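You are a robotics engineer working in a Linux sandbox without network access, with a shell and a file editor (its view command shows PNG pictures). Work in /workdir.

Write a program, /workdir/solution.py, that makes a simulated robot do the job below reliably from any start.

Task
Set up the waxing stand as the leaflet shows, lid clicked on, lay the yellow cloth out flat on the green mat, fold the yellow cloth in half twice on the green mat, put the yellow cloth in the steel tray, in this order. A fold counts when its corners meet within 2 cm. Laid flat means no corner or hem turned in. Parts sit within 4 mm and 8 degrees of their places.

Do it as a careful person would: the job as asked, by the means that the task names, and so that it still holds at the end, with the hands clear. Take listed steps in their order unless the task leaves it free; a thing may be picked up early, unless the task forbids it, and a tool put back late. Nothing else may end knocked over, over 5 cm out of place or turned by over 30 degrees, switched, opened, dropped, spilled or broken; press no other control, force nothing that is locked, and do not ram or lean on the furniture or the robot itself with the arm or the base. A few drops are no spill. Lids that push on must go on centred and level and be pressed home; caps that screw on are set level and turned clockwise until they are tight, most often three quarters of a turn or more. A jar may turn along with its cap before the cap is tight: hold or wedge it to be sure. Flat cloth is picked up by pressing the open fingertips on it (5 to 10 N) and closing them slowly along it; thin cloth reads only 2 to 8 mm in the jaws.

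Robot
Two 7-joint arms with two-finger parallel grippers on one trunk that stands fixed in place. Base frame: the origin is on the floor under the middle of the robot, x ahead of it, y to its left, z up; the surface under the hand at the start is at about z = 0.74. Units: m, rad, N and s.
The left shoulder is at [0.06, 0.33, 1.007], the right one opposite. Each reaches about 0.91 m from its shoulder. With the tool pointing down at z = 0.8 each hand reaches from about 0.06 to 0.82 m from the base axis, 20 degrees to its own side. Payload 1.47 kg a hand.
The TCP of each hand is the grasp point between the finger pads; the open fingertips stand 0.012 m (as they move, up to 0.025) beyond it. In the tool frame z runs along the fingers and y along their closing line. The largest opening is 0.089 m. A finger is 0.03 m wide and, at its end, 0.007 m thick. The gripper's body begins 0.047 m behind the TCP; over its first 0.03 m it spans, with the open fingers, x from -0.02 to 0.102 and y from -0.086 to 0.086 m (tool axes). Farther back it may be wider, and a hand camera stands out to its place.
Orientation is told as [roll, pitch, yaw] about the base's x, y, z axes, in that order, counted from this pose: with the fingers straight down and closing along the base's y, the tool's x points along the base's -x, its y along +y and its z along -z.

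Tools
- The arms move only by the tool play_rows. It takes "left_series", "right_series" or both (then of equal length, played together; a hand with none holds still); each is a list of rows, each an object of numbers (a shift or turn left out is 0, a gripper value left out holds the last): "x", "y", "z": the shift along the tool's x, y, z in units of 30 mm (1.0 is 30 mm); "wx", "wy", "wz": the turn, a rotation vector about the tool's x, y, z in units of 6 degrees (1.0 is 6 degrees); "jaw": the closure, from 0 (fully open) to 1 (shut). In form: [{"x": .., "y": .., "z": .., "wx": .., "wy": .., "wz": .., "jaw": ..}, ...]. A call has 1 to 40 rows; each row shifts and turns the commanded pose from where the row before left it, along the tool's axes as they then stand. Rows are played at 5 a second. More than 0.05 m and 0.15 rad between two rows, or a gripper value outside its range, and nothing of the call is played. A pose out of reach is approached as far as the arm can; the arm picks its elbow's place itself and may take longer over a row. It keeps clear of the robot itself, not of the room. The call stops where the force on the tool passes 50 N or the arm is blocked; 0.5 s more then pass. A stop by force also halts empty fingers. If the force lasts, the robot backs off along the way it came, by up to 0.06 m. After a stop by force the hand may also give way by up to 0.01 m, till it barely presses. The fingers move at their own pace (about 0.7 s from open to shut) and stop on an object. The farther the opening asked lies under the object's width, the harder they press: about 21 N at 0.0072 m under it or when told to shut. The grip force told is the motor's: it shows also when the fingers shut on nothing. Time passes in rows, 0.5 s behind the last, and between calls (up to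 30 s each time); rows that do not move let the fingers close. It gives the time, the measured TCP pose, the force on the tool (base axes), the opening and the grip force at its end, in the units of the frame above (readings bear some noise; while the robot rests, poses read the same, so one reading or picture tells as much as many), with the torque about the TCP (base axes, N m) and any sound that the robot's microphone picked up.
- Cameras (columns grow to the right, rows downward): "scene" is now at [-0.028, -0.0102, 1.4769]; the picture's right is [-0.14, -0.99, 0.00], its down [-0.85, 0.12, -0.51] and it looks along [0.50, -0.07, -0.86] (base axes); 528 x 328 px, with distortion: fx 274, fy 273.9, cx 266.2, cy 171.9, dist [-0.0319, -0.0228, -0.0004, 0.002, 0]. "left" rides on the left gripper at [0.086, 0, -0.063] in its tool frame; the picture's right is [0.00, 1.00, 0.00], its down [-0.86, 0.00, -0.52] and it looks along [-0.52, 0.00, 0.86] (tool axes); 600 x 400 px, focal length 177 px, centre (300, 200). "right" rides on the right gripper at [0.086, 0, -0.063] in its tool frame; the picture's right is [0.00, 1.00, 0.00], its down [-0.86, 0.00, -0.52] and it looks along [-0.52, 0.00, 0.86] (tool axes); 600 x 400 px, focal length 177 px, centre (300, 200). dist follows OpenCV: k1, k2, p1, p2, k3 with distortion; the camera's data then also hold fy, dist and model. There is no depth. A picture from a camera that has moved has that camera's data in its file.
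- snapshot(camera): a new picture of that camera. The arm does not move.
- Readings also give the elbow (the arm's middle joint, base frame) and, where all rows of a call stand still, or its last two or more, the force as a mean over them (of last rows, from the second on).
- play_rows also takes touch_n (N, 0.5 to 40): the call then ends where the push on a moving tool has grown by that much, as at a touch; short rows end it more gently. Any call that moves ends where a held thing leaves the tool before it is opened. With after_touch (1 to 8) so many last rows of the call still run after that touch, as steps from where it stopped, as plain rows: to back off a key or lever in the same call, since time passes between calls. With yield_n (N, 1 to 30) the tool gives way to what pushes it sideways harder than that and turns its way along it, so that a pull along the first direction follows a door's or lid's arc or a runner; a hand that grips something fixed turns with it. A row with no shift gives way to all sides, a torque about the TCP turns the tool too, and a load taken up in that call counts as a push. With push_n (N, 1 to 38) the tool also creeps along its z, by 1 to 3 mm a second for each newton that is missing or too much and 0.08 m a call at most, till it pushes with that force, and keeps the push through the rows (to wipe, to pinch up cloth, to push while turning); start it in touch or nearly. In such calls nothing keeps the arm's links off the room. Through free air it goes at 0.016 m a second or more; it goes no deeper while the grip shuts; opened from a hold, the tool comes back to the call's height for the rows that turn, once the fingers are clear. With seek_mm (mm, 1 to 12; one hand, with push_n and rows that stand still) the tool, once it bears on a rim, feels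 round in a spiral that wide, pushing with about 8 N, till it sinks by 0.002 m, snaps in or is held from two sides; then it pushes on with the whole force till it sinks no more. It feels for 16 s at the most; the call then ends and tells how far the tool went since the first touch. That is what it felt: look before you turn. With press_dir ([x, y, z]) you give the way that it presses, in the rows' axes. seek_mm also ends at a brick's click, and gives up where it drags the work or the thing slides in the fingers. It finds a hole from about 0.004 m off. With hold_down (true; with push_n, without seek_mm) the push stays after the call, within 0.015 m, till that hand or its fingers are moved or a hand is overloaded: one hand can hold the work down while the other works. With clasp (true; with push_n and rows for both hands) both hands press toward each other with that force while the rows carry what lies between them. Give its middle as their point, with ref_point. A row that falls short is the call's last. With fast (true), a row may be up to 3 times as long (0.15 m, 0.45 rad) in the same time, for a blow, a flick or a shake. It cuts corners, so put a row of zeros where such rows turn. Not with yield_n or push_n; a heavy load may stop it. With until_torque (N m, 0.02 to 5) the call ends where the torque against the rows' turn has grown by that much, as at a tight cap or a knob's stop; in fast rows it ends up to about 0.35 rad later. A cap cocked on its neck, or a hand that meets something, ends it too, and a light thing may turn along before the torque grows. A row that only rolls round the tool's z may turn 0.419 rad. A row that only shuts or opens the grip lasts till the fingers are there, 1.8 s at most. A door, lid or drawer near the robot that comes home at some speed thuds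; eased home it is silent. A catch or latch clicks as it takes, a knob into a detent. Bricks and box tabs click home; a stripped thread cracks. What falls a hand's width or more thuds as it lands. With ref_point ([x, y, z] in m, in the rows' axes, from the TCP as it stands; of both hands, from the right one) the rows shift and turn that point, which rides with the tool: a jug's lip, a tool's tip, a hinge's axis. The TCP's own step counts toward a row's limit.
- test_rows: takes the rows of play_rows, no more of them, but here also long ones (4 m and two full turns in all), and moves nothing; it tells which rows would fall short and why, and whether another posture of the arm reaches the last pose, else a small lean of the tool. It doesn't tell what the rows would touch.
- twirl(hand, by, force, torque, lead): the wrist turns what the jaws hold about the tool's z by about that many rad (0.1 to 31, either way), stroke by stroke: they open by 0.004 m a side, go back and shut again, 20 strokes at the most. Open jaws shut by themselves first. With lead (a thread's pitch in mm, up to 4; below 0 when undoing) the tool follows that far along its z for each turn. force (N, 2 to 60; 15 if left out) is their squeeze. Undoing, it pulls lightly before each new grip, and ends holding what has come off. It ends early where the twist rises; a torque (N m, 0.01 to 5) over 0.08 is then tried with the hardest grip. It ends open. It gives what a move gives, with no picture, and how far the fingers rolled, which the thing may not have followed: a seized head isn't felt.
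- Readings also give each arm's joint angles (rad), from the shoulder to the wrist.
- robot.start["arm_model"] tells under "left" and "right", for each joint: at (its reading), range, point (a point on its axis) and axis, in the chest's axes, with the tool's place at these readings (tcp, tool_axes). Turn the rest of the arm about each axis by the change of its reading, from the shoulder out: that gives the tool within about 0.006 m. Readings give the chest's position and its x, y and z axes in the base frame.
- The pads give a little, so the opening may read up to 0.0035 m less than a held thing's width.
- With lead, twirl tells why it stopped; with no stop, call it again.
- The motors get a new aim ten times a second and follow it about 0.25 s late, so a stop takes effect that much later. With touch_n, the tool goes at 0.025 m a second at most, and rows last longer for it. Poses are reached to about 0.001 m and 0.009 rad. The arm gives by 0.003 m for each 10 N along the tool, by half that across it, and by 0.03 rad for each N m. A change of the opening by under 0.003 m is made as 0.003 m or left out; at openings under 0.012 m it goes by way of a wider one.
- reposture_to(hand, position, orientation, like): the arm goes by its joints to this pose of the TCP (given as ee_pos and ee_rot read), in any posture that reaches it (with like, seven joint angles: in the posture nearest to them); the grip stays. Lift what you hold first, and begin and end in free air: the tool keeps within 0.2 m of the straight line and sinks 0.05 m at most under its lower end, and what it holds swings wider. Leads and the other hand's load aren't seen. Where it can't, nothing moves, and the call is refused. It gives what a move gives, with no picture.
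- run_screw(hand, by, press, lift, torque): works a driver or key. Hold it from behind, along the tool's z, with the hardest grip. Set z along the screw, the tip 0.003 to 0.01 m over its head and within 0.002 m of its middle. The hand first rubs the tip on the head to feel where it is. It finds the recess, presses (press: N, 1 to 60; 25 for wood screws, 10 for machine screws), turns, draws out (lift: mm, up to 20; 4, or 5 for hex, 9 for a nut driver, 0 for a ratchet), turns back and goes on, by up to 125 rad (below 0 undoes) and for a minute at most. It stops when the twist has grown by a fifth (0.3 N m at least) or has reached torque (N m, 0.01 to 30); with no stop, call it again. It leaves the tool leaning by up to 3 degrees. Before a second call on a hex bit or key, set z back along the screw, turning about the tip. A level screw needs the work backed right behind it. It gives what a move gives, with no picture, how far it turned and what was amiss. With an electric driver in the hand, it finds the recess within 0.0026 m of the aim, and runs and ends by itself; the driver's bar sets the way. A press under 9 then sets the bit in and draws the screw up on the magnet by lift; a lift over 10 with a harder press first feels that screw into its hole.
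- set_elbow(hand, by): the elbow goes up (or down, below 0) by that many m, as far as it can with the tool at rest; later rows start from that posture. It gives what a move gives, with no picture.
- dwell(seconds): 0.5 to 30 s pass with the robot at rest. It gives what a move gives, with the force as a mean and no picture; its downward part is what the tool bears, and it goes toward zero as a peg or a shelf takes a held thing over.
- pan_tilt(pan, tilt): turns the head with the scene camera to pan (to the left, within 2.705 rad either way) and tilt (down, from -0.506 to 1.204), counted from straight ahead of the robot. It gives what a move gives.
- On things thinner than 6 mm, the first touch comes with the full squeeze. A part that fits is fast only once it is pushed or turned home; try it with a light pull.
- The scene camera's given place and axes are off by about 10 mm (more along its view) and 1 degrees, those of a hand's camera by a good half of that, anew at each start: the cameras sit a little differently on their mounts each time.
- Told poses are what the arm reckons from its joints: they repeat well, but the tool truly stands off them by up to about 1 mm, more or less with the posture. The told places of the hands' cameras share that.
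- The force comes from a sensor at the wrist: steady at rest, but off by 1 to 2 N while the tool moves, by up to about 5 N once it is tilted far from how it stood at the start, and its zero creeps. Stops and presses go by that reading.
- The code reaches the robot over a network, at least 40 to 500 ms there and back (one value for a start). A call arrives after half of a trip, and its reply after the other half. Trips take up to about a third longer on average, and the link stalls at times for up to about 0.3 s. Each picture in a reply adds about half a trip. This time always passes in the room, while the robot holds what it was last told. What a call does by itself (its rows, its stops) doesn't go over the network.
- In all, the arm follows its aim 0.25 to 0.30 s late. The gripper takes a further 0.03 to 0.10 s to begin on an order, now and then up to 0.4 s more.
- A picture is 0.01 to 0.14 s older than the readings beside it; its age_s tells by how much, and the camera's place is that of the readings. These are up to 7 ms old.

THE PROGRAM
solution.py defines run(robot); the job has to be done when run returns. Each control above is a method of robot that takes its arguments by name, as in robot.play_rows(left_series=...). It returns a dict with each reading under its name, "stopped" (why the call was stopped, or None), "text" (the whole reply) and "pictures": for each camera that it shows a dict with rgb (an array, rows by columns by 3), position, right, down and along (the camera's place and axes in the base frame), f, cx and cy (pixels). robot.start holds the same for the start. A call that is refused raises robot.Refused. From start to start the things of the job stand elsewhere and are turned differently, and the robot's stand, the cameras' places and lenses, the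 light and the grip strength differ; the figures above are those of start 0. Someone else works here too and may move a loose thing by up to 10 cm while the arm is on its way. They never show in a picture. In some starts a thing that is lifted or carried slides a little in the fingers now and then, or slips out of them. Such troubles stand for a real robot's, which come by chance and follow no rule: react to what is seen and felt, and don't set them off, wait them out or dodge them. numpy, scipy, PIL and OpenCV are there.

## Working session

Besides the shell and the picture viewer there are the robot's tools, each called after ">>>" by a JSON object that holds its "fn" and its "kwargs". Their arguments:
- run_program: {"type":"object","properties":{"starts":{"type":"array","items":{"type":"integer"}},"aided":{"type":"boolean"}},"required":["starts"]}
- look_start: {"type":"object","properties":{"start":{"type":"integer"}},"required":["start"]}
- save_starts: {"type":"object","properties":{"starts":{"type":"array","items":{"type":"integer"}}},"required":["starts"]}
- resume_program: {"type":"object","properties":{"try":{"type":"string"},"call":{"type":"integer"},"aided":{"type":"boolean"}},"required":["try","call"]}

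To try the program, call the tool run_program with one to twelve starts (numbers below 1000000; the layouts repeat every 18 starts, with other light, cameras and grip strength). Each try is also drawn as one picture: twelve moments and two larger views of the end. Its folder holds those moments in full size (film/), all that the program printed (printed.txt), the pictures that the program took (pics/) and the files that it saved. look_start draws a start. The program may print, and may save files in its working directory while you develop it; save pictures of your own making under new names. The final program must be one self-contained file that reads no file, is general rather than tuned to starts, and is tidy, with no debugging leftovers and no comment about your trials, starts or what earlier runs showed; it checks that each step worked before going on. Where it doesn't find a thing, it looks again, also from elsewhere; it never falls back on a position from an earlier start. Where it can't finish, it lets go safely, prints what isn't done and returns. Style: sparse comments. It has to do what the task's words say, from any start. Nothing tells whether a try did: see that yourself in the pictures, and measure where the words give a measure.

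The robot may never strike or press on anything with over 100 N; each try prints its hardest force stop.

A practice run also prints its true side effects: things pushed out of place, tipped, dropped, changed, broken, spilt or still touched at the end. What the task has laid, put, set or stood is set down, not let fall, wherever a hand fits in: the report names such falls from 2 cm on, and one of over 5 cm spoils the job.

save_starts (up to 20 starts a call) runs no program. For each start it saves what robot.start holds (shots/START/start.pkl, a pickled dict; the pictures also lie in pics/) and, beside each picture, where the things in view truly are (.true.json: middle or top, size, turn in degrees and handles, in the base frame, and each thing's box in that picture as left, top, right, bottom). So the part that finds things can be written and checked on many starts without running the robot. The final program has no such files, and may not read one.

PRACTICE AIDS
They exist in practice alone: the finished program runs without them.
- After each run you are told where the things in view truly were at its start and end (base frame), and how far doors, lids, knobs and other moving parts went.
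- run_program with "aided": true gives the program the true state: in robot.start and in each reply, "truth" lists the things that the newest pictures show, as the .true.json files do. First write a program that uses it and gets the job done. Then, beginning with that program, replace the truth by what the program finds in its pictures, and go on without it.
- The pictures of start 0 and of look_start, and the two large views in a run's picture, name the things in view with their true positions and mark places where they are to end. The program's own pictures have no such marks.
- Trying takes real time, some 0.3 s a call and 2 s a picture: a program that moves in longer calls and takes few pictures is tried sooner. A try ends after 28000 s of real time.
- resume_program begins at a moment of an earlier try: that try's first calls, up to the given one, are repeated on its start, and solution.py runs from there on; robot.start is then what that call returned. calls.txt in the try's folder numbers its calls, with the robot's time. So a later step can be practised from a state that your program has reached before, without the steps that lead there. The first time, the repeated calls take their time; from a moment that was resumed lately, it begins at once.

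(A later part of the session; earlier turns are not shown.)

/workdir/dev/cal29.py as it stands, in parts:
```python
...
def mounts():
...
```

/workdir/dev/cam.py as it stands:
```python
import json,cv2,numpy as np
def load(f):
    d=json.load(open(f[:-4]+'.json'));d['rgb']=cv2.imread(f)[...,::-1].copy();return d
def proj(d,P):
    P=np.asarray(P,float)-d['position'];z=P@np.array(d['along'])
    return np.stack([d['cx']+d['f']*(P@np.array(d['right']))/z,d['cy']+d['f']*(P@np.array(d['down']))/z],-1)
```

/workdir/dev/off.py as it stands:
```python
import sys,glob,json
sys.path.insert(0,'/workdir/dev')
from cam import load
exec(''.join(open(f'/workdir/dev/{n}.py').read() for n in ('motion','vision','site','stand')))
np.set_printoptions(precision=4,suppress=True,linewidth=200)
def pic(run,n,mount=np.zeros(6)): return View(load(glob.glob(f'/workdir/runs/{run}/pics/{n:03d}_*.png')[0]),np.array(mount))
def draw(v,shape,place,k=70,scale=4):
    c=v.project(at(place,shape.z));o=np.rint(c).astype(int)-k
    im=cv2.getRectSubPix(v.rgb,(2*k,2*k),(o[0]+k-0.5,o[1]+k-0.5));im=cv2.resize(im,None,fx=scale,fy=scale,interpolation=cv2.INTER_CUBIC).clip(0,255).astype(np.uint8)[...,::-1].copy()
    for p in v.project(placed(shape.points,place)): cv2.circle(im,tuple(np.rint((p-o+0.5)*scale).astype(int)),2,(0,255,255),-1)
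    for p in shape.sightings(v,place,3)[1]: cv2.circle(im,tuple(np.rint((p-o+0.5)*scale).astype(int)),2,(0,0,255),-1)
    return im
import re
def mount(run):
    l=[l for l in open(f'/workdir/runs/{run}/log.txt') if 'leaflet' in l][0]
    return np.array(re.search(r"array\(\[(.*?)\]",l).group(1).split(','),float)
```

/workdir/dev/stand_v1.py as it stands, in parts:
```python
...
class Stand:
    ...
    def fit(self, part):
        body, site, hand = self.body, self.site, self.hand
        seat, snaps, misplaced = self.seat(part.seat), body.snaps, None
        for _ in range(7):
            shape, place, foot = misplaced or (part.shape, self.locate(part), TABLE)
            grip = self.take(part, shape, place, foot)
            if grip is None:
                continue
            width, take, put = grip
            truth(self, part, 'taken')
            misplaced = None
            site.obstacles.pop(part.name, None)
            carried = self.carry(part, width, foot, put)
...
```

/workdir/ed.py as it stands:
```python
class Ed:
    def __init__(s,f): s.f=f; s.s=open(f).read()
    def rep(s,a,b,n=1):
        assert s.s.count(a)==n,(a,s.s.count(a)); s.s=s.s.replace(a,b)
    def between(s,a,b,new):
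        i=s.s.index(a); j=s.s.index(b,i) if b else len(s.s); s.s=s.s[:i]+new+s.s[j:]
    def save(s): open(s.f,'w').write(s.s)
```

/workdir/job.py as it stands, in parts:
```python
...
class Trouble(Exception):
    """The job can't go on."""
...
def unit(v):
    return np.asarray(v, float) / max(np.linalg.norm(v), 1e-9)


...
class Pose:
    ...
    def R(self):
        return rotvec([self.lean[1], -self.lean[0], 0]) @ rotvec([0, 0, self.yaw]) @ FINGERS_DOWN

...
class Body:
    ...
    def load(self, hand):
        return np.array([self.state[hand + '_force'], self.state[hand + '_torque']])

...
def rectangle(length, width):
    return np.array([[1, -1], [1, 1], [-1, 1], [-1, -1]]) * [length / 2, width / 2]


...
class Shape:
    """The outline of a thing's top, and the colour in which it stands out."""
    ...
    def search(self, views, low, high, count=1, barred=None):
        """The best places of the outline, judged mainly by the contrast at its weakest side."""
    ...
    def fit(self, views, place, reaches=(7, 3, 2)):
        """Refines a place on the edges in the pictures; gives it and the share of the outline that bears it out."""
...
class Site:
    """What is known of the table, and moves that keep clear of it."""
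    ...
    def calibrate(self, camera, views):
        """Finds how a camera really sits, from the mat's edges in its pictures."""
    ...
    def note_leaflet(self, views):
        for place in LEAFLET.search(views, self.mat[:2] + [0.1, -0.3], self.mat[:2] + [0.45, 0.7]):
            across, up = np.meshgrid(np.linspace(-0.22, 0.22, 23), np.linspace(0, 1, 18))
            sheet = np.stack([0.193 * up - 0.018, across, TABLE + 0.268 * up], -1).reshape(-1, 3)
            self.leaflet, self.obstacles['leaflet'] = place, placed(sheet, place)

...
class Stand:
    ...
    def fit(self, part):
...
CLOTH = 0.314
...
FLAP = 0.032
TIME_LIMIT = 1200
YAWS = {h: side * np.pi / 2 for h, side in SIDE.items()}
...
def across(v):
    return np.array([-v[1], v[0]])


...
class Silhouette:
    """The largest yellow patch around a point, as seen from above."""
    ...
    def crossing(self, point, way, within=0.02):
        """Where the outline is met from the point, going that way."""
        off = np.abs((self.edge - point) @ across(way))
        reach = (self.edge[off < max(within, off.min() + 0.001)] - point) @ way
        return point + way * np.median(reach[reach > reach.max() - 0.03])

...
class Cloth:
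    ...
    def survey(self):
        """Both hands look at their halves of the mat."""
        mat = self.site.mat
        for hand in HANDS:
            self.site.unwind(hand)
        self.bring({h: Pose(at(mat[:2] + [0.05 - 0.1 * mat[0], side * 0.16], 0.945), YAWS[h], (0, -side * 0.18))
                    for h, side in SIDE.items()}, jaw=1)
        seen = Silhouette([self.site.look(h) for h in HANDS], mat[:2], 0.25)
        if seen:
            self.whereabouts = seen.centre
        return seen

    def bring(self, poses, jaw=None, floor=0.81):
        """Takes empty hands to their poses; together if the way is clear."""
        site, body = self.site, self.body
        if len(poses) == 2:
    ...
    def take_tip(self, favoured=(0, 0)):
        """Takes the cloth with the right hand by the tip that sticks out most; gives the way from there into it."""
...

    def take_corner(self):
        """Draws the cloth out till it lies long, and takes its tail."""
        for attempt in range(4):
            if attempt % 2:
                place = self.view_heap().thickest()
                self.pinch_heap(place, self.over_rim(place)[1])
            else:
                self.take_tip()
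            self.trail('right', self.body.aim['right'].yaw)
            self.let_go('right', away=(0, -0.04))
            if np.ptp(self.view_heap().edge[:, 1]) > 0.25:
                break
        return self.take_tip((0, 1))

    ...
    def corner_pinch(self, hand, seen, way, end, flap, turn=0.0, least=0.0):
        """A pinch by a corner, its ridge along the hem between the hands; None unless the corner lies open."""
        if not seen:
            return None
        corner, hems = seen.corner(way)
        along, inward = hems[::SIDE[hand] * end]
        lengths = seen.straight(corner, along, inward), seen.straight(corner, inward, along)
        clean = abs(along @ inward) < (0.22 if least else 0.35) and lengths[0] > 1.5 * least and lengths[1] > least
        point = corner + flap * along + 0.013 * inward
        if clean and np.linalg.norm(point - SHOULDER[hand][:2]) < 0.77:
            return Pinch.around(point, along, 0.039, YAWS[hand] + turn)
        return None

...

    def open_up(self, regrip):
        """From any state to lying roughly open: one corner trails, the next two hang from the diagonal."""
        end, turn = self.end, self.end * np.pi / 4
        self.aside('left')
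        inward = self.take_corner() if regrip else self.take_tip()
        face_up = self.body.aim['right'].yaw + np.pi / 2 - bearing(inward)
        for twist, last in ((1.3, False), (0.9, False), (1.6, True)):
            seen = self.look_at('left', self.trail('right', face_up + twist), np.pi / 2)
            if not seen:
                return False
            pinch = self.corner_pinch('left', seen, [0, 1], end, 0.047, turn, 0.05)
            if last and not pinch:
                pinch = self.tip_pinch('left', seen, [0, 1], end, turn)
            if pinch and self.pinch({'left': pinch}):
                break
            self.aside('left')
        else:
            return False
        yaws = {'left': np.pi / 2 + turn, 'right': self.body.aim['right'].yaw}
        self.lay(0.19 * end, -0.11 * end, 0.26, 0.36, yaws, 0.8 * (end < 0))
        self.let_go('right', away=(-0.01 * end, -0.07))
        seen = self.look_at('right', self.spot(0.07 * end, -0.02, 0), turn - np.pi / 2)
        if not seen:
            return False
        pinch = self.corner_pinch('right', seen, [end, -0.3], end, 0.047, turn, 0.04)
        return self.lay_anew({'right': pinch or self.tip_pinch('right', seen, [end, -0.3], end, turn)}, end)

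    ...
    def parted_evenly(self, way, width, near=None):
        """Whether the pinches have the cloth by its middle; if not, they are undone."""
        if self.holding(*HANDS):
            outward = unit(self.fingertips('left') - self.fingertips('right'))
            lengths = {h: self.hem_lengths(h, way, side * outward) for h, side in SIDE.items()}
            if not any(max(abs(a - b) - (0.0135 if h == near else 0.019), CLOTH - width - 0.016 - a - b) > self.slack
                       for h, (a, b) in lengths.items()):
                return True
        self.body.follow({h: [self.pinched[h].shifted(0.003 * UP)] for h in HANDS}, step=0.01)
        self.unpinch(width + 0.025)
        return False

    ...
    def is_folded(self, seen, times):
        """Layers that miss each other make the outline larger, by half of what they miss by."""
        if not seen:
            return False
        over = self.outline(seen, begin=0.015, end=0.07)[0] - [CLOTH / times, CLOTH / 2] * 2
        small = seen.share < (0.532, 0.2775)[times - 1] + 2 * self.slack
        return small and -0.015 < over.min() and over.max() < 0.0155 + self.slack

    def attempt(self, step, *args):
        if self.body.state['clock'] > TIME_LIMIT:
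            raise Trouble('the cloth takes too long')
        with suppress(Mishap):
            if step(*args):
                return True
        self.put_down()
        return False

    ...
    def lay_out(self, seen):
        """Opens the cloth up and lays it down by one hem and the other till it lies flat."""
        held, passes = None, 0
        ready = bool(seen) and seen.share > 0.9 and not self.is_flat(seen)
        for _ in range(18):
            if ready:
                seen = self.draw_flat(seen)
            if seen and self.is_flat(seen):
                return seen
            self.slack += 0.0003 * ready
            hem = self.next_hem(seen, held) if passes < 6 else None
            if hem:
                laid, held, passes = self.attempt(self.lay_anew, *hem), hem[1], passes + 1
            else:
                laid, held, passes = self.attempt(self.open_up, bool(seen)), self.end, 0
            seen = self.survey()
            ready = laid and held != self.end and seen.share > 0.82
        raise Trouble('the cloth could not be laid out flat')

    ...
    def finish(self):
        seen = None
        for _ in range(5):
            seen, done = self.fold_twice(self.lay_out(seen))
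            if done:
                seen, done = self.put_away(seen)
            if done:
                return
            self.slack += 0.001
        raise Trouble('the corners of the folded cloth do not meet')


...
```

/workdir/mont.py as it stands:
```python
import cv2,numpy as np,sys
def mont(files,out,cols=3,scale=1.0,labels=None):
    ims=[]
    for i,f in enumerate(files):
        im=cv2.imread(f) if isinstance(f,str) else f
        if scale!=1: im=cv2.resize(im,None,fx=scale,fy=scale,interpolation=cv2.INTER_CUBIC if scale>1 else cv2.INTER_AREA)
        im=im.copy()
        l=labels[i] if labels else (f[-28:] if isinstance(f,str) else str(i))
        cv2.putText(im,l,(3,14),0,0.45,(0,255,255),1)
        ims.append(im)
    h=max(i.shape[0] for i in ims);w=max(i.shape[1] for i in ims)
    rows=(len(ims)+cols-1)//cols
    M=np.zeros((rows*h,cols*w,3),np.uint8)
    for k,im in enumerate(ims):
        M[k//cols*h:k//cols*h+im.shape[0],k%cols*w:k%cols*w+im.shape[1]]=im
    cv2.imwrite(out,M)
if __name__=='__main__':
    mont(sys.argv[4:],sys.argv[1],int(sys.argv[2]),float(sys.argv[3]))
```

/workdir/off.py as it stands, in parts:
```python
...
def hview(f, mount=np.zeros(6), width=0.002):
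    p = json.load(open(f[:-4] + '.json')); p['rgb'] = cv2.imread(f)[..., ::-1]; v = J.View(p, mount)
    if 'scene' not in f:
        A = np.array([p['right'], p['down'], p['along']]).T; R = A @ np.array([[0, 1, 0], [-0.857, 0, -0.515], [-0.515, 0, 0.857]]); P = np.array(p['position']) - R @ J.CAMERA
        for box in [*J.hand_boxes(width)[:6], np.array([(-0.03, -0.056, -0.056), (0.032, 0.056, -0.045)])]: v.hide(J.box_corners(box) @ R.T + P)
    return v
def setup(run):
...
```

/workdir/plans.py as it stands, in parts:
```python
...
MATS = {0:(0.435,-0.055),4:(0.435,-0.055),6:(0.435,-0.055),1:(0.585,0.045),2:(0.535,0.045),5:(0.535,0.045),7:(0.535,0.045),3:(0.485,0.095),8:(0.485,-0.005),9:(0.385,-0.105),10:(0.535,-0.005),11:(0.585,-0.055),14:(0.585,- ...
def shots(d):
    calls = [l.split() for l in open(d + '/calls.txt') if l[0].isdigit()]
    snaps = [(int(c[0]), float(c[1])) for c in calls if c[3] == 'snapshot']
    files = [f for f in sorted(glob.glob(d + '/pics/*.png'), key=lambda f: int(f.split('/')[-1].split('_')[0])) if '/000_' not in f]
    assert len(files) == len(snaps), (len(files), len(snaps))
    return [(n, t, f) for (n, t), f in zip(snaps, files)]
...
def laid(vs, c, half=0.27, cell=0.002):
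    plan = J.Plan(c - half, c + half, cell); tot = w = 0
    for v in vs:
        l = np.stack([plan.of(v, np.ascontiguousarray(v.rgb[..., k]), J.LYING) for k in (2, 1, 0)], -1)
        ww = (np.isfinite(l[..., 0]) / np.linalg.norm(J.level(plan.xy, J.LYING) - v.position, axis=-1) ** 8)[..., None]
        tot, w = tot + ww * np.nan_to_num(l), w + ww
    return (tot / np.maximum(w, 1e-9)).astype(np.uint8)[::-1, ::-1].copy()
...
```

View /workdir/m.png

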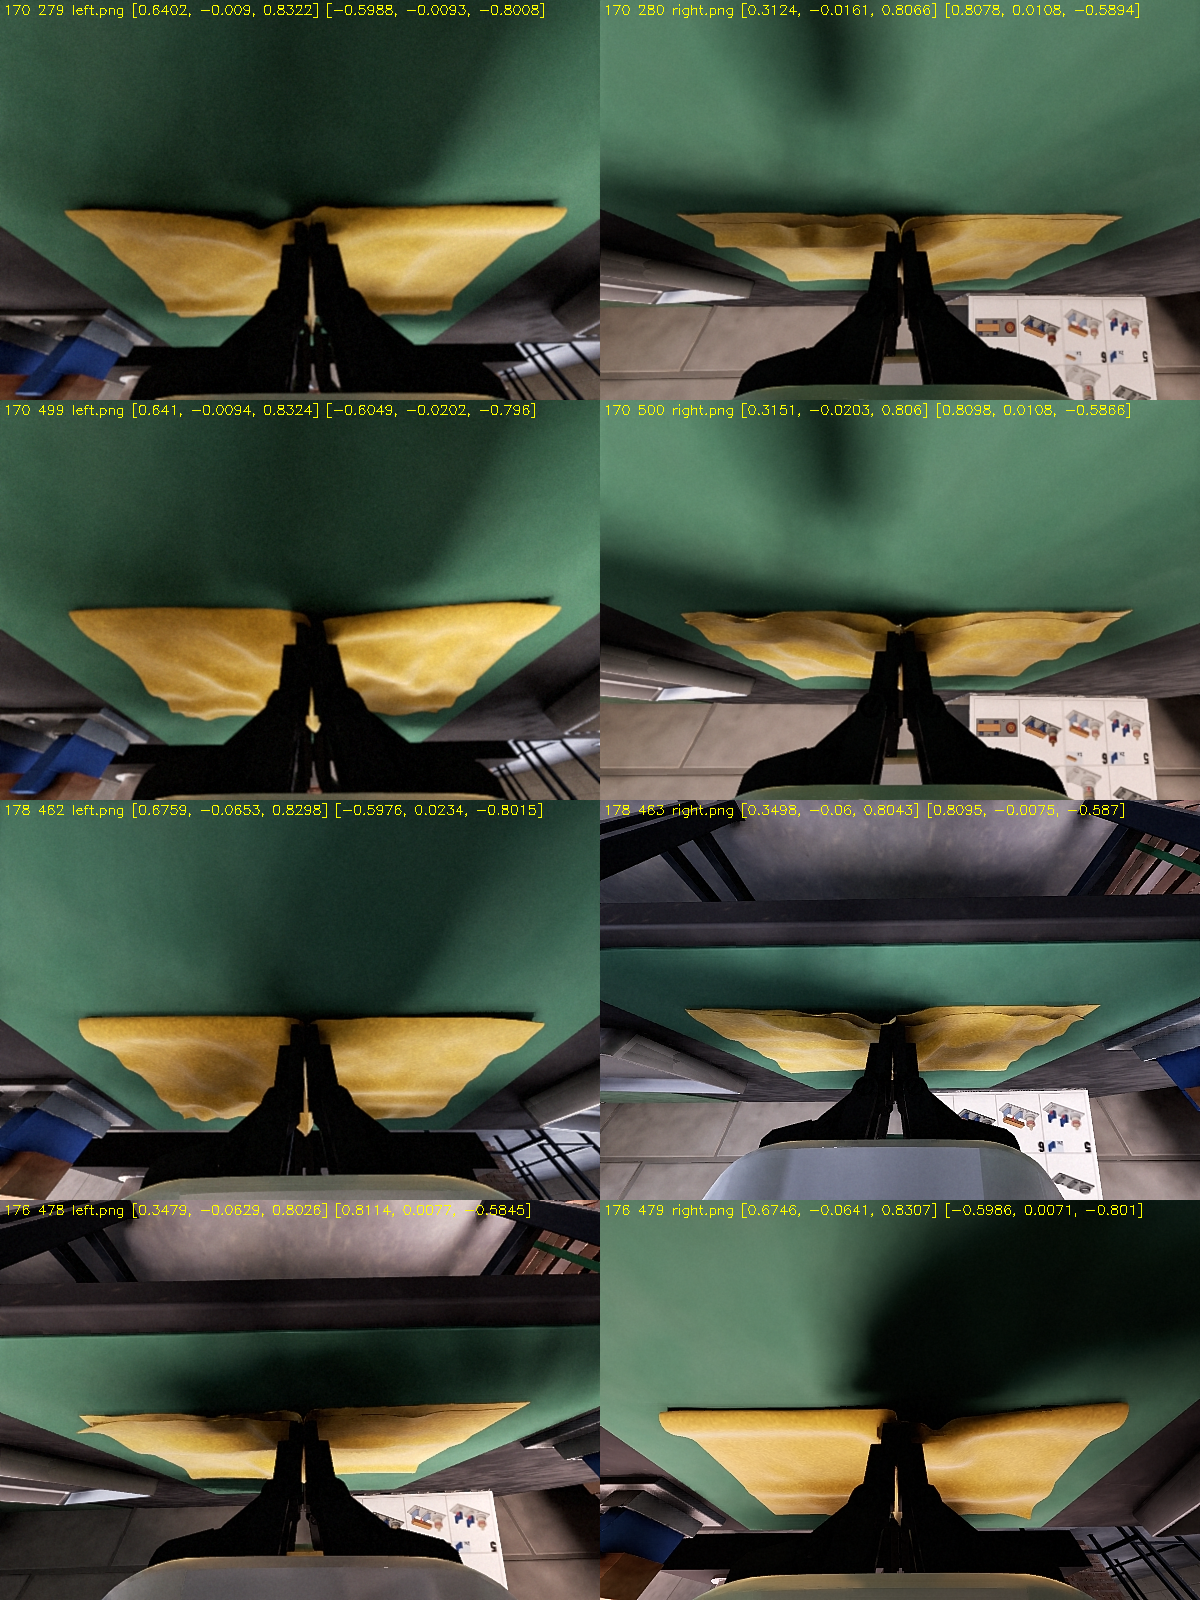

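```bash
cd /workdir; cat > l2.py <<'EOF'
import glob, re, ast, numpy as np
for f in sorted(glob.glob('runs/1[12][0-9]_start*/log.txt')):
    if int(f[5:8]) < 119: continue
    on = False
    for l in open(f):
        if ' fold 2 ' in l: on = True; near = 'left' if ' left ' in l else 'right'; imb = []; L = {}; w = ''; rock = False
        if not on: continue
        if 'leans' in l: rock = True
        m = re.search(r'imbalance \[([^\]]*)\]', l)
        if m and rock and not w: imb.append([float(x) for x in m[1].split()])
        m = re.search(r'lifted (\[.*\])', l)
        if m: w = [round(1000 * x, 1) for x in ast.literal_eval(m[1])]
        m = re.search(r'lengths (\w+) \[([^\]]*)\]', l)
        if m: L[m[1] == near] = [float(x) for x in m[2].split()]
        m = re.search(r'STAGE fold2 open ([\d.]+) (\[[^\]]*\])', l)
        if m:
            on = False; print(f[5:-8], near[0], 'spread', max(ast.literal_eval(m[2])), 'w', w, 'near', L.get(True), sum(L.get(True, [])), 'far', L.get(False), sum(L.get(False, [])), 'imb', len(imb), [i[0] for i in imb][:9], [i[1] for i in imb][:3])
EOF
python3 l2.py
cat > l3.py <<'EOF'
import off, plans, sys, json, numpy as np
J = off.J
run = sys.argv[1]; site, c, V, sil, sv = off.setup(run); S = plans.shots('runs/' + run); by = {s[0]: s[2] for s in S}
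calls = [l.split() for l in open('runs/' + run + '/calls.txt') if l[0].isdigit()]
for s, t in zip(S, S[1:]):
    if t[0] == s[0] + 1 and s[0] not in sv:
        P = {}
        for k in (s[0], t[0]):
            p = json.load(open(by[k][:-4] + '.json')); A = np.array([p['right'], p['down'], p['along']]).T; R = A @ np.array([[0, 1, 0], [-0.857, 0, -0.515], [-0.515, 0, 0.857]])
            P[k] = (np.array(p['position']) - R @ J.CAMERA + J.SHUT * R[:, 2], R)
        near, far = sorted(P, key=lambda k: P[k][0][0])
        if P[far][0][0] - P[near][0][0] < 0.08: continue
        out = J.unit((P[near][0] - P[far][0])[:2]); way = -J.across(out); res = []
        for k, o in ((near, out), (far, -out)):
            v = V(k); pt = P[k][0][:2]; L = []
            for sign in (1, -1):
                q = J.Silhouette([v], pt + sign * 0.115 * way - 0.02 * o, 0.08, least=0.2)
                L.append(round(1000 * sign * way @ (q.crossing(pt - 0.02 * o, sign * way) - pt)))
            res += [L, sum(L), 'lean', P[k][1][:2, 2].round(3), 'z', P[k][0][2].round(4)]
        dt = np.diff([float(c_[1]) for c_ in calls[s[0] - 16:s[0] - 3]])[::-1]; it = int(np.argmax(dt > 1.85))
        print(run, s[0], 'iters', it, *res)
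EOF
for s in 168 169 170 171 172 173 175 176 177 178 179; do python3 l3.py 123_start$s & done | sort; wait
```

```text
120_start127 r spread 283 w [2.4, 1.9] near [132.0, 152.0] 284.0 far [147.0, 146.0] 293.0 imb 2 [-1.0, 0.24] [-0.16, -0.22]
120_start129 r spread 14 w [3.2, 1.7] near [150.0, 158.0] 308.0 far [154.0, 143.0] 297.0 imb 5 [-1.0, 0.28, 0.27, 0.33, 0.16] [-0.16, -0.37, 0.0]
120_start131 r spread 36 w [2.7, 1.9] near [139.0, 154.0] 293.0 far [152.0, 145.0] 297.0 imb 5 [-0.22, -0.39, 0.43, 0.58, -0.72] [0.44, -0.27, -0.14]
120_start134 r spread 16 w [3.6, 2.1] near [151.0, 158.0] 309.0 far [147.0, 146.0] 293.0 imb 4 [-1.0, 0.14, 0.49, -0.12] [0.16, -0.36, 0.03]
120_start135 r spread 14 w [2.9, 2.0] near [150.0, 153.0] 303.0 far [147.0, 143.0] 290.0 imb 2 [-0.46, -0.09] [0.29, 0.17]
120_start136 r spread 13 w [2.7, 1.6] near [149.0, 158.0] 307.0 far [149.0, 146.0] 295.0 imb 5 [0.88, 0.43, -0.82, 0.43, 0.44] [0.04, 0.02, -0.05]
120_start137 l spread 16 w [3.6, 2.1] near [148.0, 144.0] 292.0 far [142.0, 142.0] 284.0 imb 5 [0.65, -0.28, -0.01, -0.08, -0.16] [0.22, 0.14, -0.63]
120_start138 r spread 13 w [3.2, 1.6] near [143.0, 150.0] 293.0 far [147.0, 146.0] 293.0 imb 5 [-1.0, 0.66, 0.4, -0.84, 0.55] [0.3, -0.06, -0.3]
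120_start141 l spread 11 w [3.5, 1.9] near [144.0, 145.0] 289.0 far [141.0, 147.0] 288.0 imb 1 [0.24] [-0.1]
121_start144 r spread 12 w [4.0, 2.0] near [144.0, 144.0] 288.0 far [145.0, 146.0] 291.0 imb 5 [-1.0, -0.53, 0.09, 0.02, 0.16] [-0.28, -0.22, -0.3]
121_start145 r spread 9 w [3.6, 2.0] near [145.0, 150.0] 295.0 far [145.0, 144.0] 289.0 imb 9 [-0.94, -0.01, -0.04, -0.17, -0.17, -0.01, -0.17, -0.08, -0.15] [0.22, -0.61, 0.64]
121_start146 r spread 12 w [3.6, 2.0] near [144.0, 156.0] 300.0 far [144.0, 145.0] 289.0 imb 2 [-0.73, -0.01] [0.01, -0.13]
121_start147 r spread 12 w [3.2, 2.1] near [155.0, 157.0] 312.0 far [147.0, 146.0] 293.0 imb 3 [-1.0, 0.73, -0.17] [0.51, -0.1, 0.14]
121_start148 r spread 16 w [3.0, 1.9] near [151.0, 147.0] 298.0 far [151.0, 133.0] 284.0 imb 5 [1.0, -0.42, -0.4, 0.28, 0.18] [0.08, 0.23, -0.27]
121_start150 r spread 30 w [2.9, 1.5] near [152.0, 149.0] 301.0 far [149.0, 139.0] 288.0 imb 2 [0.64, -0.24] [0.11, -0.09]
121_start155 r spread 13 w [3.6, 2.4] near [146.0, 148.0] 294.0 far [144.0, 142.0] 286.0 imb 3 [-0.35, -0.13, -0.07] [-0.51, 0.31, 0.13]
121_start159 l spread 15 w [3.2, 1.6] near [164.0, 154.0] 318.0 far [156.0, 154.0] 310.0 imb 3 [0.89, -0.31, -0.1] [0.07, 0.16, 0.03]
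121_start161 l spread 14 w [2.4, 1.5] near [145.0, 147.0] 292.0 far [143.0, 146.0] 289.0 imb 8 [0.63, 0.18, -0.01, 0.06, 0.08, 0.1, 0.02, 0.02] [-0.48, 0.54, 0.71]
122_start0 r spread 13 w [3.2, 2.1] near [156.0, 156.0] 312.0 far [148.0, 145.0] 293.0 imb 4 [0.49, 0.25, 0.16, 0.19] [0.51, -1.0, 0.27]
122_start11 l spread 13 w [3.1, 1.6] near [149.0, 144.0] 293.0 far [142.0, 145.0] 287.0 imb 4 [-0.98, 0.52, -0.02, 0.05] [-0.39, -0.17, 0.52]
122_start13 l spread 16 w [2.3, 2.0] near [153.0, 154.0] 307.0 far [147.0, 144.0] 291.0 imb 1 [0.04] [0.14]
122_start15 l spread 15 w [2.7, 1.5] near [146.0, 147.0] 293.0 far [143.0, 146.0] 289.0 imb 1 [0.17] [0.01]
122_start17 l spread 13 w [2.4, 2.0] near [138.0, 150.0] 288.0 far [142.0, 146.0] 288.0 imb 3 [-0.84, 0.15, 0.22] [0.22, 0.29, -0.19]
122_start27 r spread 13 w [3.5, 1.9] near [151.0, 153.0] 304.0 far [148.0, 144.0] 292.0 imb 2 [-0.64, 0.17] [0.26, 0.19]
122_start35 l spread 16 w [2.8, 1.2] near [149.0, 150.0] 299.0 far [141.0, 155.0] 296.0 imb 2 [-0.69, 0.16] [-0.11, -0.0]
122_start45 r spread 14 w [3.2, 2.0] near [147.0, 155.0] 302.0 far [150.0, 146.0] 296.0 imb 2 [-1.0, 0.02] [0.18, 0.03]
122_start49 l spread 18 w [2.3, 1.7] near [146.0, 147.0] 293.0 far [146.0, 146.0] 292.0 imb 7 [0.09, 0.33, 0.53, -0.65, 0.15, -0.1, 0.08] [0.39, -0.29, -0.16]
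123_start168 302 iters 1 [146, 153] 299 lean [0.395 0.02 ] z 0.7581 [147, 145] 292 lean [-0.104  0.007] z 0.7523
123_start169 347 iters 2 [146, 148] 294 lean [ 0.393 -0.004] z 0.7565 [145, 144] 289 lean [-0.105  0.001] z 0.7521
123_start170 279 iters 1 [153, 149] 302 lean [0.389 0.009] z 0.759 [142, 147] 289 lean [-0.101 -0.008] z 0.7533
123_start170 499 iters 9 [152, 154] 306 lean [0.392 0.003] z 0.7588 [143, 153] 296 lean [-0.108 -0.014] z 0.7543
123_start171 368 iters 1 [149, 147] 296 lean [ 0.391 -0.008] z 0.7578 [140, 172] 312 lean [-0.104  0.008] z 0.7507
123_start171 471 iters 1 [143, 141] 284 lean [0.383 0.031] z 0.7585 [138, 164] 302 lean [-0.101 -0.003] z 0.7516
123_start171 656 iters 2 [151, 154] 305 lean [0.388 0.   ] z 0.7583 [142, 145] 287 lean [-0.103  0.005] z 0.7527
123_start172 351 iters 2 [142, 148] 290 lean [0.394 0.   ] z 0.7574 [143, 145] 288 lean [-0.104 -0.003] z 0.753
123_start173 289 iters 4 [146, 151] 297 lean [ 0.394 -0.021] z 0.7585 [146, 144] 290 lean [-0.103  0.012] z 0.753
123_start175 370 iters 4 [147, 149] 296 lean [0.387 0.   ] z 0.7557 [144, 154] 298 lean [-0.107  0.003] z 0.7531
123_start176 306 iters 0 [143, 147] 290 lean [ 0.392 -0.013] z 0.7747 [143, 146] 289 lean [-0.092  0.004] z 0.7698
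123_start176 478 iters 1 [144, 154] 298 lean [0.394 0.015] z 0.7557 [145, 143] 288 lean [-0.1    0.002] z 0.7518
123_start177 302 iters 2 [144, 151] 295 lean [0.389 0.002] z 0.7564 [144, 143] 287 lean [-0.103 -0.003] z 0.752
123_start178 462 iters 5 [148, 150] 298 lean [ 0.391 -0.003] z 0.757 [150, 155] 305 lean [-0.099  0.018] z 0.7508
123_start179 281 iters 4 [146, 145] 291 lean [0.389 0.021] z 0.7545 [148, 144] 292 lean [-0.083  0.004] z 0.7518
```

```bash
cd /workdir; echo "stand runs: $(grep -l 'TRUE taken pot' runs/*/log.txt | wc -l)"; grep -l 'TRUE taken pot' runs/*/log.txt | sed 's/.*start//; s/\/.*//' | sort -n | uniq | wc -l; grep -H 'TRUE LOST' runs/*/log.txt | sed 's/rel tcp.*z /z /' | cut -c1-150; grep -c 'left the tool' runs/*/log.txt | grep -v ':0' | tr '\n' ' '
```

```text
stand runs: 50
46
runs/034_start38/log.txt: 183.8 #93    TRUE LOST first rest z [0.74, 0.794] tilt 0 yaw 31
runs/112_start119/log.txt: 161.4 #96    TRUE LOST first rest z [0.74, 0.756] tilt 90 yaw -80
runs/112_start121/log.txt: 186.4 #111    TRUE LOST first rest z [0.74, 0.794] tilt 0 yaw 77
runs/120_start126/log.txt: 277.6 #147    TRUE LOST billet z [0.74, 0.764] tilt 0 yaw -49
runs/120_start126/log.txt: 319.3 #166    TRUE LOST billet z [0.74, 0.764] tilt 0 yaw -47
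runs/120_start137/log.txt: 184.2 #96    TRUE LOST first rest z [0.74, 0.794] tilt 0 yaw 41
runs/120_start141/log.txt: 188.2 #117    TRUE LOST first rest z [0.74, 0.794] tilt 0 yaw -46
runs/121_start147/log.txt: 266.1 #149    TRUE LOST billet z [0.74, 0.764] tilt 0 yaw -49
runs/121_start152/log.txt: 196.0 #119    TRUE LOST second rest z [0.74, 0.756] tilt 90 yaw -54
runs/121_start155/log.txt: 245.3 #121    TRUE LOST second rest z [0.74, 0.794] tilt 0 yaw 34
runs/033_start0/log.txt:2 runs/034_start38/log.txt:1 runs/042_start0/log.txt:1 runs/057_start1/log.txt:1 runs/057_start11/log.txt:1 runs/057_start15/log.txt:1 runs/057_start17/log.txt:1 runs/057_start3/log.txt:1 runs/057_start4/log.txt:2 runs/057_start6/log.txt:1 runs/071_start17/log.txt:1 runs/072_start1/log.txt:1 runs/072_start13/log.txt:1 runs/072_start4/log.txt:2 runs/072_start9/log.txt:1 runs/073_start4/log.txt:1 runs/074_start4/log.txt:1 runs/080_start4/log.txt:1 runs/086_start4/log.txt:1 runs/090_start0/log.txt:1 runs/090_start10/log.txt:1 runs/090_start11/log.txt:1 runs/090_start13/log.txt:1 runs/090_start15/log.txt:1 runs/090_start17/log.txt:3 runs/090_start2/log.txt:1 runs/090_start9/log.txt:1 runs/096_start0/log.txt:1 runs/096_start1/log.txt:1 runs/096_start11/log.txt:1 runs/096_start12/log.txt:1 runs/096_start13/log.txt:1 runs/096_start15/log.txt:2 runs/096_start17/log.txt:1 runs/096_start3/log.txt:1 runs/096_start8/log.txt:2 runs/096_start9/log.txt:1 runs/098_start0/log.txt:2 runs/098_start10/log.txt:4 runs/098_start12/log.txt:1 runs/098_start15/log.txt:1 runs/098_start2/log.txt:1 runs/098_start3/log.txt:1 runs/098_start9/log.txt:1 runs/101_start9/log.txt:1 runs/103_start9/log.txt:1 runs/107_start0/log.txt:2 runs/107_start10/log.txt:1 runs/107_start11/log.txt:1 runs/107_start13/log.txt:1 runs/107_start2/log.txt:2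 runs/107_start9/log.txt:2 runs/108_start0/log.txt:1 runs/108_start1/log.txt:7 runs/108_start10/log.txt:3 runs/108_start11/log.txt:3 runs/108_start12/log.txt:4 runs/108_start14/log.txt:4 runs/108_start2/log.txt:3 runs/108_start5/log.txt:2 runs/108_start7/log.txt:2 runs/108_start8/log.txt:3 runs/108_start9/log.txt:2 runs/109_start0/log.txt:1 runs/109_start1/log.txt:1 runs/109_start10/log.txt:1 runs/109_start13/log.txt:3 runs/109_start2/log.txt:1 runs/109_start3/log.txt:1 runs/109_start5/log.txt:1 runs/109_start8/log.txt:1 runs/109_start9/log.txt:4 runs/110_start0/log.txt:5 runs/110_start1/log.txt:1 runs/110_start11/log.txt:2 runs/110_start17/log.txt:1 runs/110_start2/log.txt:1 runs/110_start3/log.txt:3 runs/110_start5/log.txt:1 runs/110_start8/log.txt:1 runs/110_start9/log.txt:3 runs/111_start0/log.txt:1 runs/111_start10/log.txt:1 runs/111_start11/log.txt:2 runs/111_start13/log.txt:2 runs/111_start17/log.txt:2 runs/111_start9/log.txt:2 runs/112_start109/log.txt:2 runs/112_start110/log.txt:1 runs/112_start112/log.txt:1 runs/112_start116/log.txt:1 runs/112_start117/log.txt:2 runs/112_start118/log.txt:1 runs/112_start119/log.txt:1 runs/112_start121/log.txt:2 runs/112_start123/log.txt:1 runs/112_start125/log.txt:1 runs/113_start9/log.txt:1 runs/115_start0/log.txt:2 runs/115_start2/log.txt:1 runs/120_start126/log.txt:6 runs/120_start134/log.txt:3 runs/120_start137/log.txt:1 runs/120_start141/log.txt:1 runs/121_start144/log.txt:1 runs/121_start147/log.txt:1 runs/121_start150/log.txt:1 runs/121_start152/log.txt:2 runs/121_start155/log.txt:1 runs/122_start13/log.txt:1 runs/122_start17/log.txt:1 runs/122_start31/log.txt:1 runs/122_start9/log.txt:1 
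```

```bash
cd /workdir; cat > sk.py <<'EOF'
import glob, re, ast, numpy as np
R = []
for f in sorted(glob.glob('runs/1[12][0-9]_start*/log.txt')):
    if int(f[5:8]) < 120: continue
    C = None; one = None; L = {}; rec = None
    for l in open(f):
        m = re.search(r'TRUE\s+\w*\s*(\[\[.*?\]\])', l)
        if m: C = np.array(ast.literal_eval(m[1])) * 1000
        if ' fold 2 ' in l: near = 'left' if ' left ' in l else 'right'; L = {}
        m = re.search(r'lengths (\w+) \[([^\]]*)\]', l)
        if m and one is not None: L[m[1] == near] = np.diff([float(x) for x in m[2].split()])[0]
        if 'STAGE fold1' in l: one = C; near = None
        if 'STAGE fold2' in l and one is not None:
            right = np.argsort(one[:, 1])[:2]; left = np.argsort(one[:, 1])[2:]
            right = right[np.argsort(one[right, 2])]; left = left[np.argsort(one[left, 2])]
            rec = [f[5:-8], near[0], C[right].mean(0) - C[left].mean(0), C[right[0]] - C[left[0]], C[right[1]] - C[left[1]], L.get(True), L.get(False)]; one = None
        m = re.search(r'STAGE over \[([^\]]*)\]', l)
        if m and rec: print(*[np.round(x) if isinstance(x, np.ndarray) else x for x in rec], m[1]); R.append(np.r_[rec[2], rec[3], rec[4], rec[5], rec[6], [float(x) for x in m[1].split()]]); rec = None
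        if 'STAGE tray' in l and R: print('      tray', np.round(C[right].mean(0) - C[left].mean(0)))
R = np.array(R); R = R[np.abs(R[:, :2]).max(1) < 40]; np.set_printoptions(precision=2, suppress=True, linewidth=200)
print('mean', R.mean(0)); print('sd', R.std(0)); print(np.corrcoef(R.T)[:2])
EOF
python3 sk.py
```

```text
120_start129 r [ 3. -6. -4.] [ 4. -3. -1.] [  2. -10.  -6.] 8.0 -11.0 5. 9. 5. 4.
      tray [ 2.  1. -2.]
120_start131 r [12.  4. -2.] [32. 17.  2.] [-8. -9. -6.] 15.0 -7.0  7. 22. -5.  5.
120_start134 r [-6. -9. -3.] [-4. -5. -1.] [ -8. -13.  -5.] 7.0 -1.0 4. 7. 6. 3.
120_start135 r [-0. -7. -2.] [-1. -4.  0.] [  0. -10.  -3.] 3.0 -4.0  3. 10.  7.  4.
120_start136 r [ 2. -6. -2.] [ 4. -3. -2.] [ 0. -9. -3.] 9.0 -3.0 8. 6. 6. 5.
      tray [ 2. -0. -3.]
120_start137 l [ 6. -7. -2.] [ 9. -3. -2.] [  3. -11.  -3.] -4.0 0.0 12.  8.  6.  6.
120_start138 r [ 4. -4. -2.] [ 6. -1. -1.] [ 2. -7. -3.] 7.0 -1.0 5. 4. 6. 4.
      tray [ 0.  3. -2.]
120_start141 l [ 6. -2. -0.] [8. 0. 0.] [ 4. -5. -1.] 1.0 6.0 3. 9. 7. 0.
      tray [ 1.  4. -2.]
121_start144 r [-5. -7. -2.] [-8. -5. -1.] [-2. -9. -2.] 0.0 1.0 0. 9. 4. 4.
      tray [-3.  0. -2.]
121_start145 r [ 3. -2. -2.] [ 2.  3. -1.] [ 4. -8. -2.] 5.0 -1.0 8. 8. 8. 5.
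      tray [ 2. -2. -2.]
121_start146 r [ 2. -5. -2.] [ 9. -2.  0.] [-5. -8. -3.] 12.0 1.0 8. 3. 5. 7.
      tray [-4. -2. -2.]
121_start147 r [ 0. -3. -4.] [ 0. -1. -1.] [ 0. -5. -6.] 2.0 -1.0 2. 7. 5. 3.
      tray [ 2.  4. -4.]
121_start148 r [ 9. -8. -2.] [12. -6.  1.] [  6. -11.  -4.] -4.0 -18.0 10.  7.  3.  3.
      tray [16.  2. -0.]
121_start150 r [-15. -16.  -2.] [-22. -21.   0.] [ -8. -12.  -4.] -3.0 -10.0  3. 27.  5.  4.
121_start155 r [-2. -8. -2.] [-8. -4. -2.] [  4. -12.  -1.] 2.0 -2.0 4. 1. 0. 4.
      tray [-6. -9. -2.]
121_start159 l [ 0. -8. -7.] [ 3. -5. -3.] [ -3. -10. -11.] -10.0 -2.0 4. 7. 4. 2.
      tray [ 0.  5. -7.]
121_start161 l [ 8. -3. -1.] [11.  7. -2.] [  6. -13.   0.] 2.0 3.0 7. 7. 9. 0.
      tray [ 4.  3. -2.]
122_start0 r [-6. -6. -6.] [-6. -2. -4.] [-6. -9. -8.] 0.0 -3.0 5. 9. 5. 6.
      tray [ 2.  8. -8.]
122_start11 l [ 6. -4. -6.] [ 9.  2. -3.] [ 2. -9. -8.] -5.0 3.0  5. 10.  6.  6.
122_start13 l [ 2. -6. -2.] [ 0. -3. -1.] [ 4. -8. -3.] 1.0 -3.0 4. 8. 6. 7.
122_start15 l [ 9. -6. -4.] [14. -1.  0.] [  4. -11.  -7.] 1.0 3.0 14.  9.  5.  6.
122_start17 l [ 6. -1. -2.] [  7. -10.  -3.] [ 4.  8. -1.] 12.0 4.0  5. 11.  7.  3.
122_start27 r [ 1. -6. -2.] [ 1. -3. -1.] [ 1. -9. -3.] 2.0 -4.0 6. 8. 8. 6.
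122_start35 l [ 4. -4. -2.] [-3.  3. -3.] [ 12. -10.   0.] 1.0 14.0 2. 1. 6. 0.
122_start45 r [12. -4. -4.] [14. -3. -1.] [10. -4. -6.] 8.0 -4.0  8. 16.  8. -3.
122_start49 l [ 8. -6. -2.] [11. -3. -1.] [  5. -10.  -3.] 1.0 0.0  5. 11.  7.  1.
mean [ 2.63 -5.38 -2.56  4.   -2.15 -1.19  1.27 -8.62 -3.92  2.81 -1.54  5.65  9.    5.35  3.65]
sd [5.99 3.49 1.53 9.8  6.19 1.33 5.13 4.   2.64 5.67 5.87 3.09 5.46 2.73 2.42]
[[ 1.    0.69  0.13  0.91  0.63  0.2   0.6   0.23  0.06  0.25  0.13  0.54 -0.11 -0.02 -0.29]
 [ 0.69  1.    0.07  0.72  0.82  0.02  0.23  0.47  0.07  0.51  0.37  0.1  -0.1  -0.16 -0.11]]
```

```bash
cd /workdir; cat > edit22.py <<'EOF'
from ed import Ed
e = Ed('job.py')
e.rep("""        if self.body.state['clock'] > TIME_LIMIT:
            raise Trouble('the cloth takes too long')
""", "")
e.rep("TIME_LIMIT = 1200", "TIME_LIMIT = 1750")
e.rep("""                return seen
            self.slack += 0.0003 * ready
""", """                return seen
            if self.body.state['clock'] > TIME_LIMIT:
                break
            self.slack += 0.0003 * ready
""")
e.rep("the cloth could not be laid out flat", "the cloth could not be laid out flat in time")
e.rep("self.attempt(self.open_up, bool(seen)), self.end, 0", "self.attempt(self.open_up, seen, held is None), self.end, 0")
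e.rep("def open_up(self, regrip):", "def open_up(self, seen, first):")
e.rep("""        inward = self.take_corner() if regrip else self.take_tip()
""", """        if not seen:
            inward = self.take_tip()
        elif first and 0.23 < seen.share < 0.33:  # folded twice: its corners lie at the near left
            inward = self.take_tip((-1, 1))
        else:
            inward = self.take_tail()
""")
e.rep("def take_corner(self):", "def take_tail(self):")
e.rep("""            if not any(max(abs(a - b) - (0.0135 if h == near else 0.019), CLOTH - width - 0.016 - a - b) > self.slack
                       for h, (a, b) in lengths.items()):
                return True
""", """            faults = []
            for hand, (a, b) in lengths.items():
                gathered = CLOTH - a - b
                faults += [abs(a - b) - (0.0135 if hand == near else 0.019), gathered - width - 0.016]
                if near and hand != near:
                    faults.append(0.013 - gathered)
            if not any(fault > self.slack for fault in faults):
                return True
""")
e.rep("""        return small and -0.015 < over.min() and over.max() < 0.0155 + self.slack
""", """        most = np.array([0.0155, 0.0135 + 0.002 * times, 0.0155, 0.0155]) + self.slack
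        return small and -0.015 < over.min() and all(over < most)
""")
e.rep("""        for _ in range(5):
            seen, done = self.fold_twice""", """        for _ in range(7):
            seen, done = self.fold_twice""")
e.rep("self.slack += 0.001\n", "self.slack += 0.0007\n")
e.save()
EOF
python3 edit22.py; cat > pot.py <<'EOF'
import off, plans, numpy as np
from mont import mont
J = off.J; run = '123_start174'; S = plans.shots('runs/' + run); site = J.Site(None); site.mat = np.r_[plans.MATS[174 % 18], 0]
L = [s for s in S if 'left' in s[2]]; print(site.calibrate('left', [off.hview(s[2]) for s in L[:8]]), site.mat)
V = {s[0]: off.hview(s[2], site.mounts['left']) for s in L}; ns = [n for n in V if n >= 47]; print(ns)
mont([plans.laid([V[n]], np.array([0.581, 0.332]), 0.06, 0.0006) for n in ns[:16]], 'm.png', 8, 1, [str(n) for n in ns])
site.note_leaflet([V[n] for n in list(V)[4:8]]); print(site.leaflet)
area = site.mat[:2] + [-0.2, -0.15], site.mat[:2] + [0.36, 0.7]
for name, sh in (('a', J.Shape(J.rectangle(0.056, 0.044), 0.776, 'bright', 0.2, cell=0.003)), ('b', J.Shape(J.rectangle(0.058, 0.046), 0.772, 'bright', 0.2, cell=0.003))):
    for group in ([47], [49], [49, 51, 53, 55], [57, 59, 61, 63], [65, 67, 69, 71]):
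        vs = [V[n] for n in group]; out = []
        for least in (0.2, 0.4, 0.6, 0.8):
            sh.least = least; out.append(len(sh.search(vs, *area, 5, site.behind_leaflet)))
        sh.least = 0.2
        print(name, group, np.round(sh.search(vs, *area, 3, site.behind_leaflet), 3).tolist(), out)
    p = np.array([0.581, 0.332, 0.15]); print(sh.near([V[47]], p, 0.015), sh.fit([V[47]], p))
EOF
python3 pot.py
```

```text
True [ 5.34844879e-01 -5.49881446e-02 -2.86623541e-04]
[47, 49, 51, 53, 55, 57, 59, 61, 63, 65, 67, 69, 71, 73, 75, 77, 79, 81, 83, 85, 87, 89, 91, 93, 96, 98, 100, 102, 104, 106, 108, 110, 112, 114]
[0.82484488 0.32001186 0.05996853]
a [47] [[0.581, 0.332, 0.168], [0.608, 0.425, 1.685], [0.461, 0.599, 2.864]] [5, 2, 1, 1]
a [49] [[0.578, 0.329, 0.337], [0.722, 0.395, 1.348], [0.614, 0.425, 2.696]] [5, 5, 2, 1]
a [49, 51, 53, 55] [[0.578, 0.332, 0.168], [0.716, 0.41, 0.337], [0.668, 0.281, 2.022]] [5, 4, 1, 1]
a [57, 59, 61, 63] [[0.581, 0.332, 0.168], [0.725, 0.413, 3.033], [0.662, 0.284, 0.337]] [5, 2, 1, 1]
a [65, 67, 69, 71] [[0.584, 0.332, 0.168], [0.608, 0.422, 1.853], [0.71, 0.38, 1.685]] [5, 3, 1, 0]
[0.57928116 0.33258184 0.16538956] (array([0.57928085, 0.33258213, 0.16531928]), np.float64(0.684931506849315))
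b [47] [[0.581, 0.332, 0.162], [0.608, 0.428, 1.783], [0.458, 0.605, 2.756]] [5, 2, 1, 1]
b [49] [[0.578, 0.332, 0.324], [0.722, 0.398, 1.297], [0.614, 0.428, 2.594]] [5, 5, 2, 1]
b [49, 51, 53, 55] [[0.578, 0.332, 0.324], [0.719, 0.41, 0.324], [0.668, 0.284, 1.945]] [5, 4, 1, 1]
b [57, 59, 61, 63] [[0.578, 0.332, 0.324], [0.725, 0.41, 2.918], [0.665, 0.278, 0.324]] [5, 2, 1, 1]
b [65, 67, 69, 71] [[0.584, 0.332, 3.08], [0.608, 0.425, 1.945], [0.713, 0.389, 2.107]] [5, 2, 1, 0]
[0.57974592 0.33331288 0.16633007] (array([0.57974575, 0.33331301, 0.16634275]), np.float64(0.684931506849315))
```

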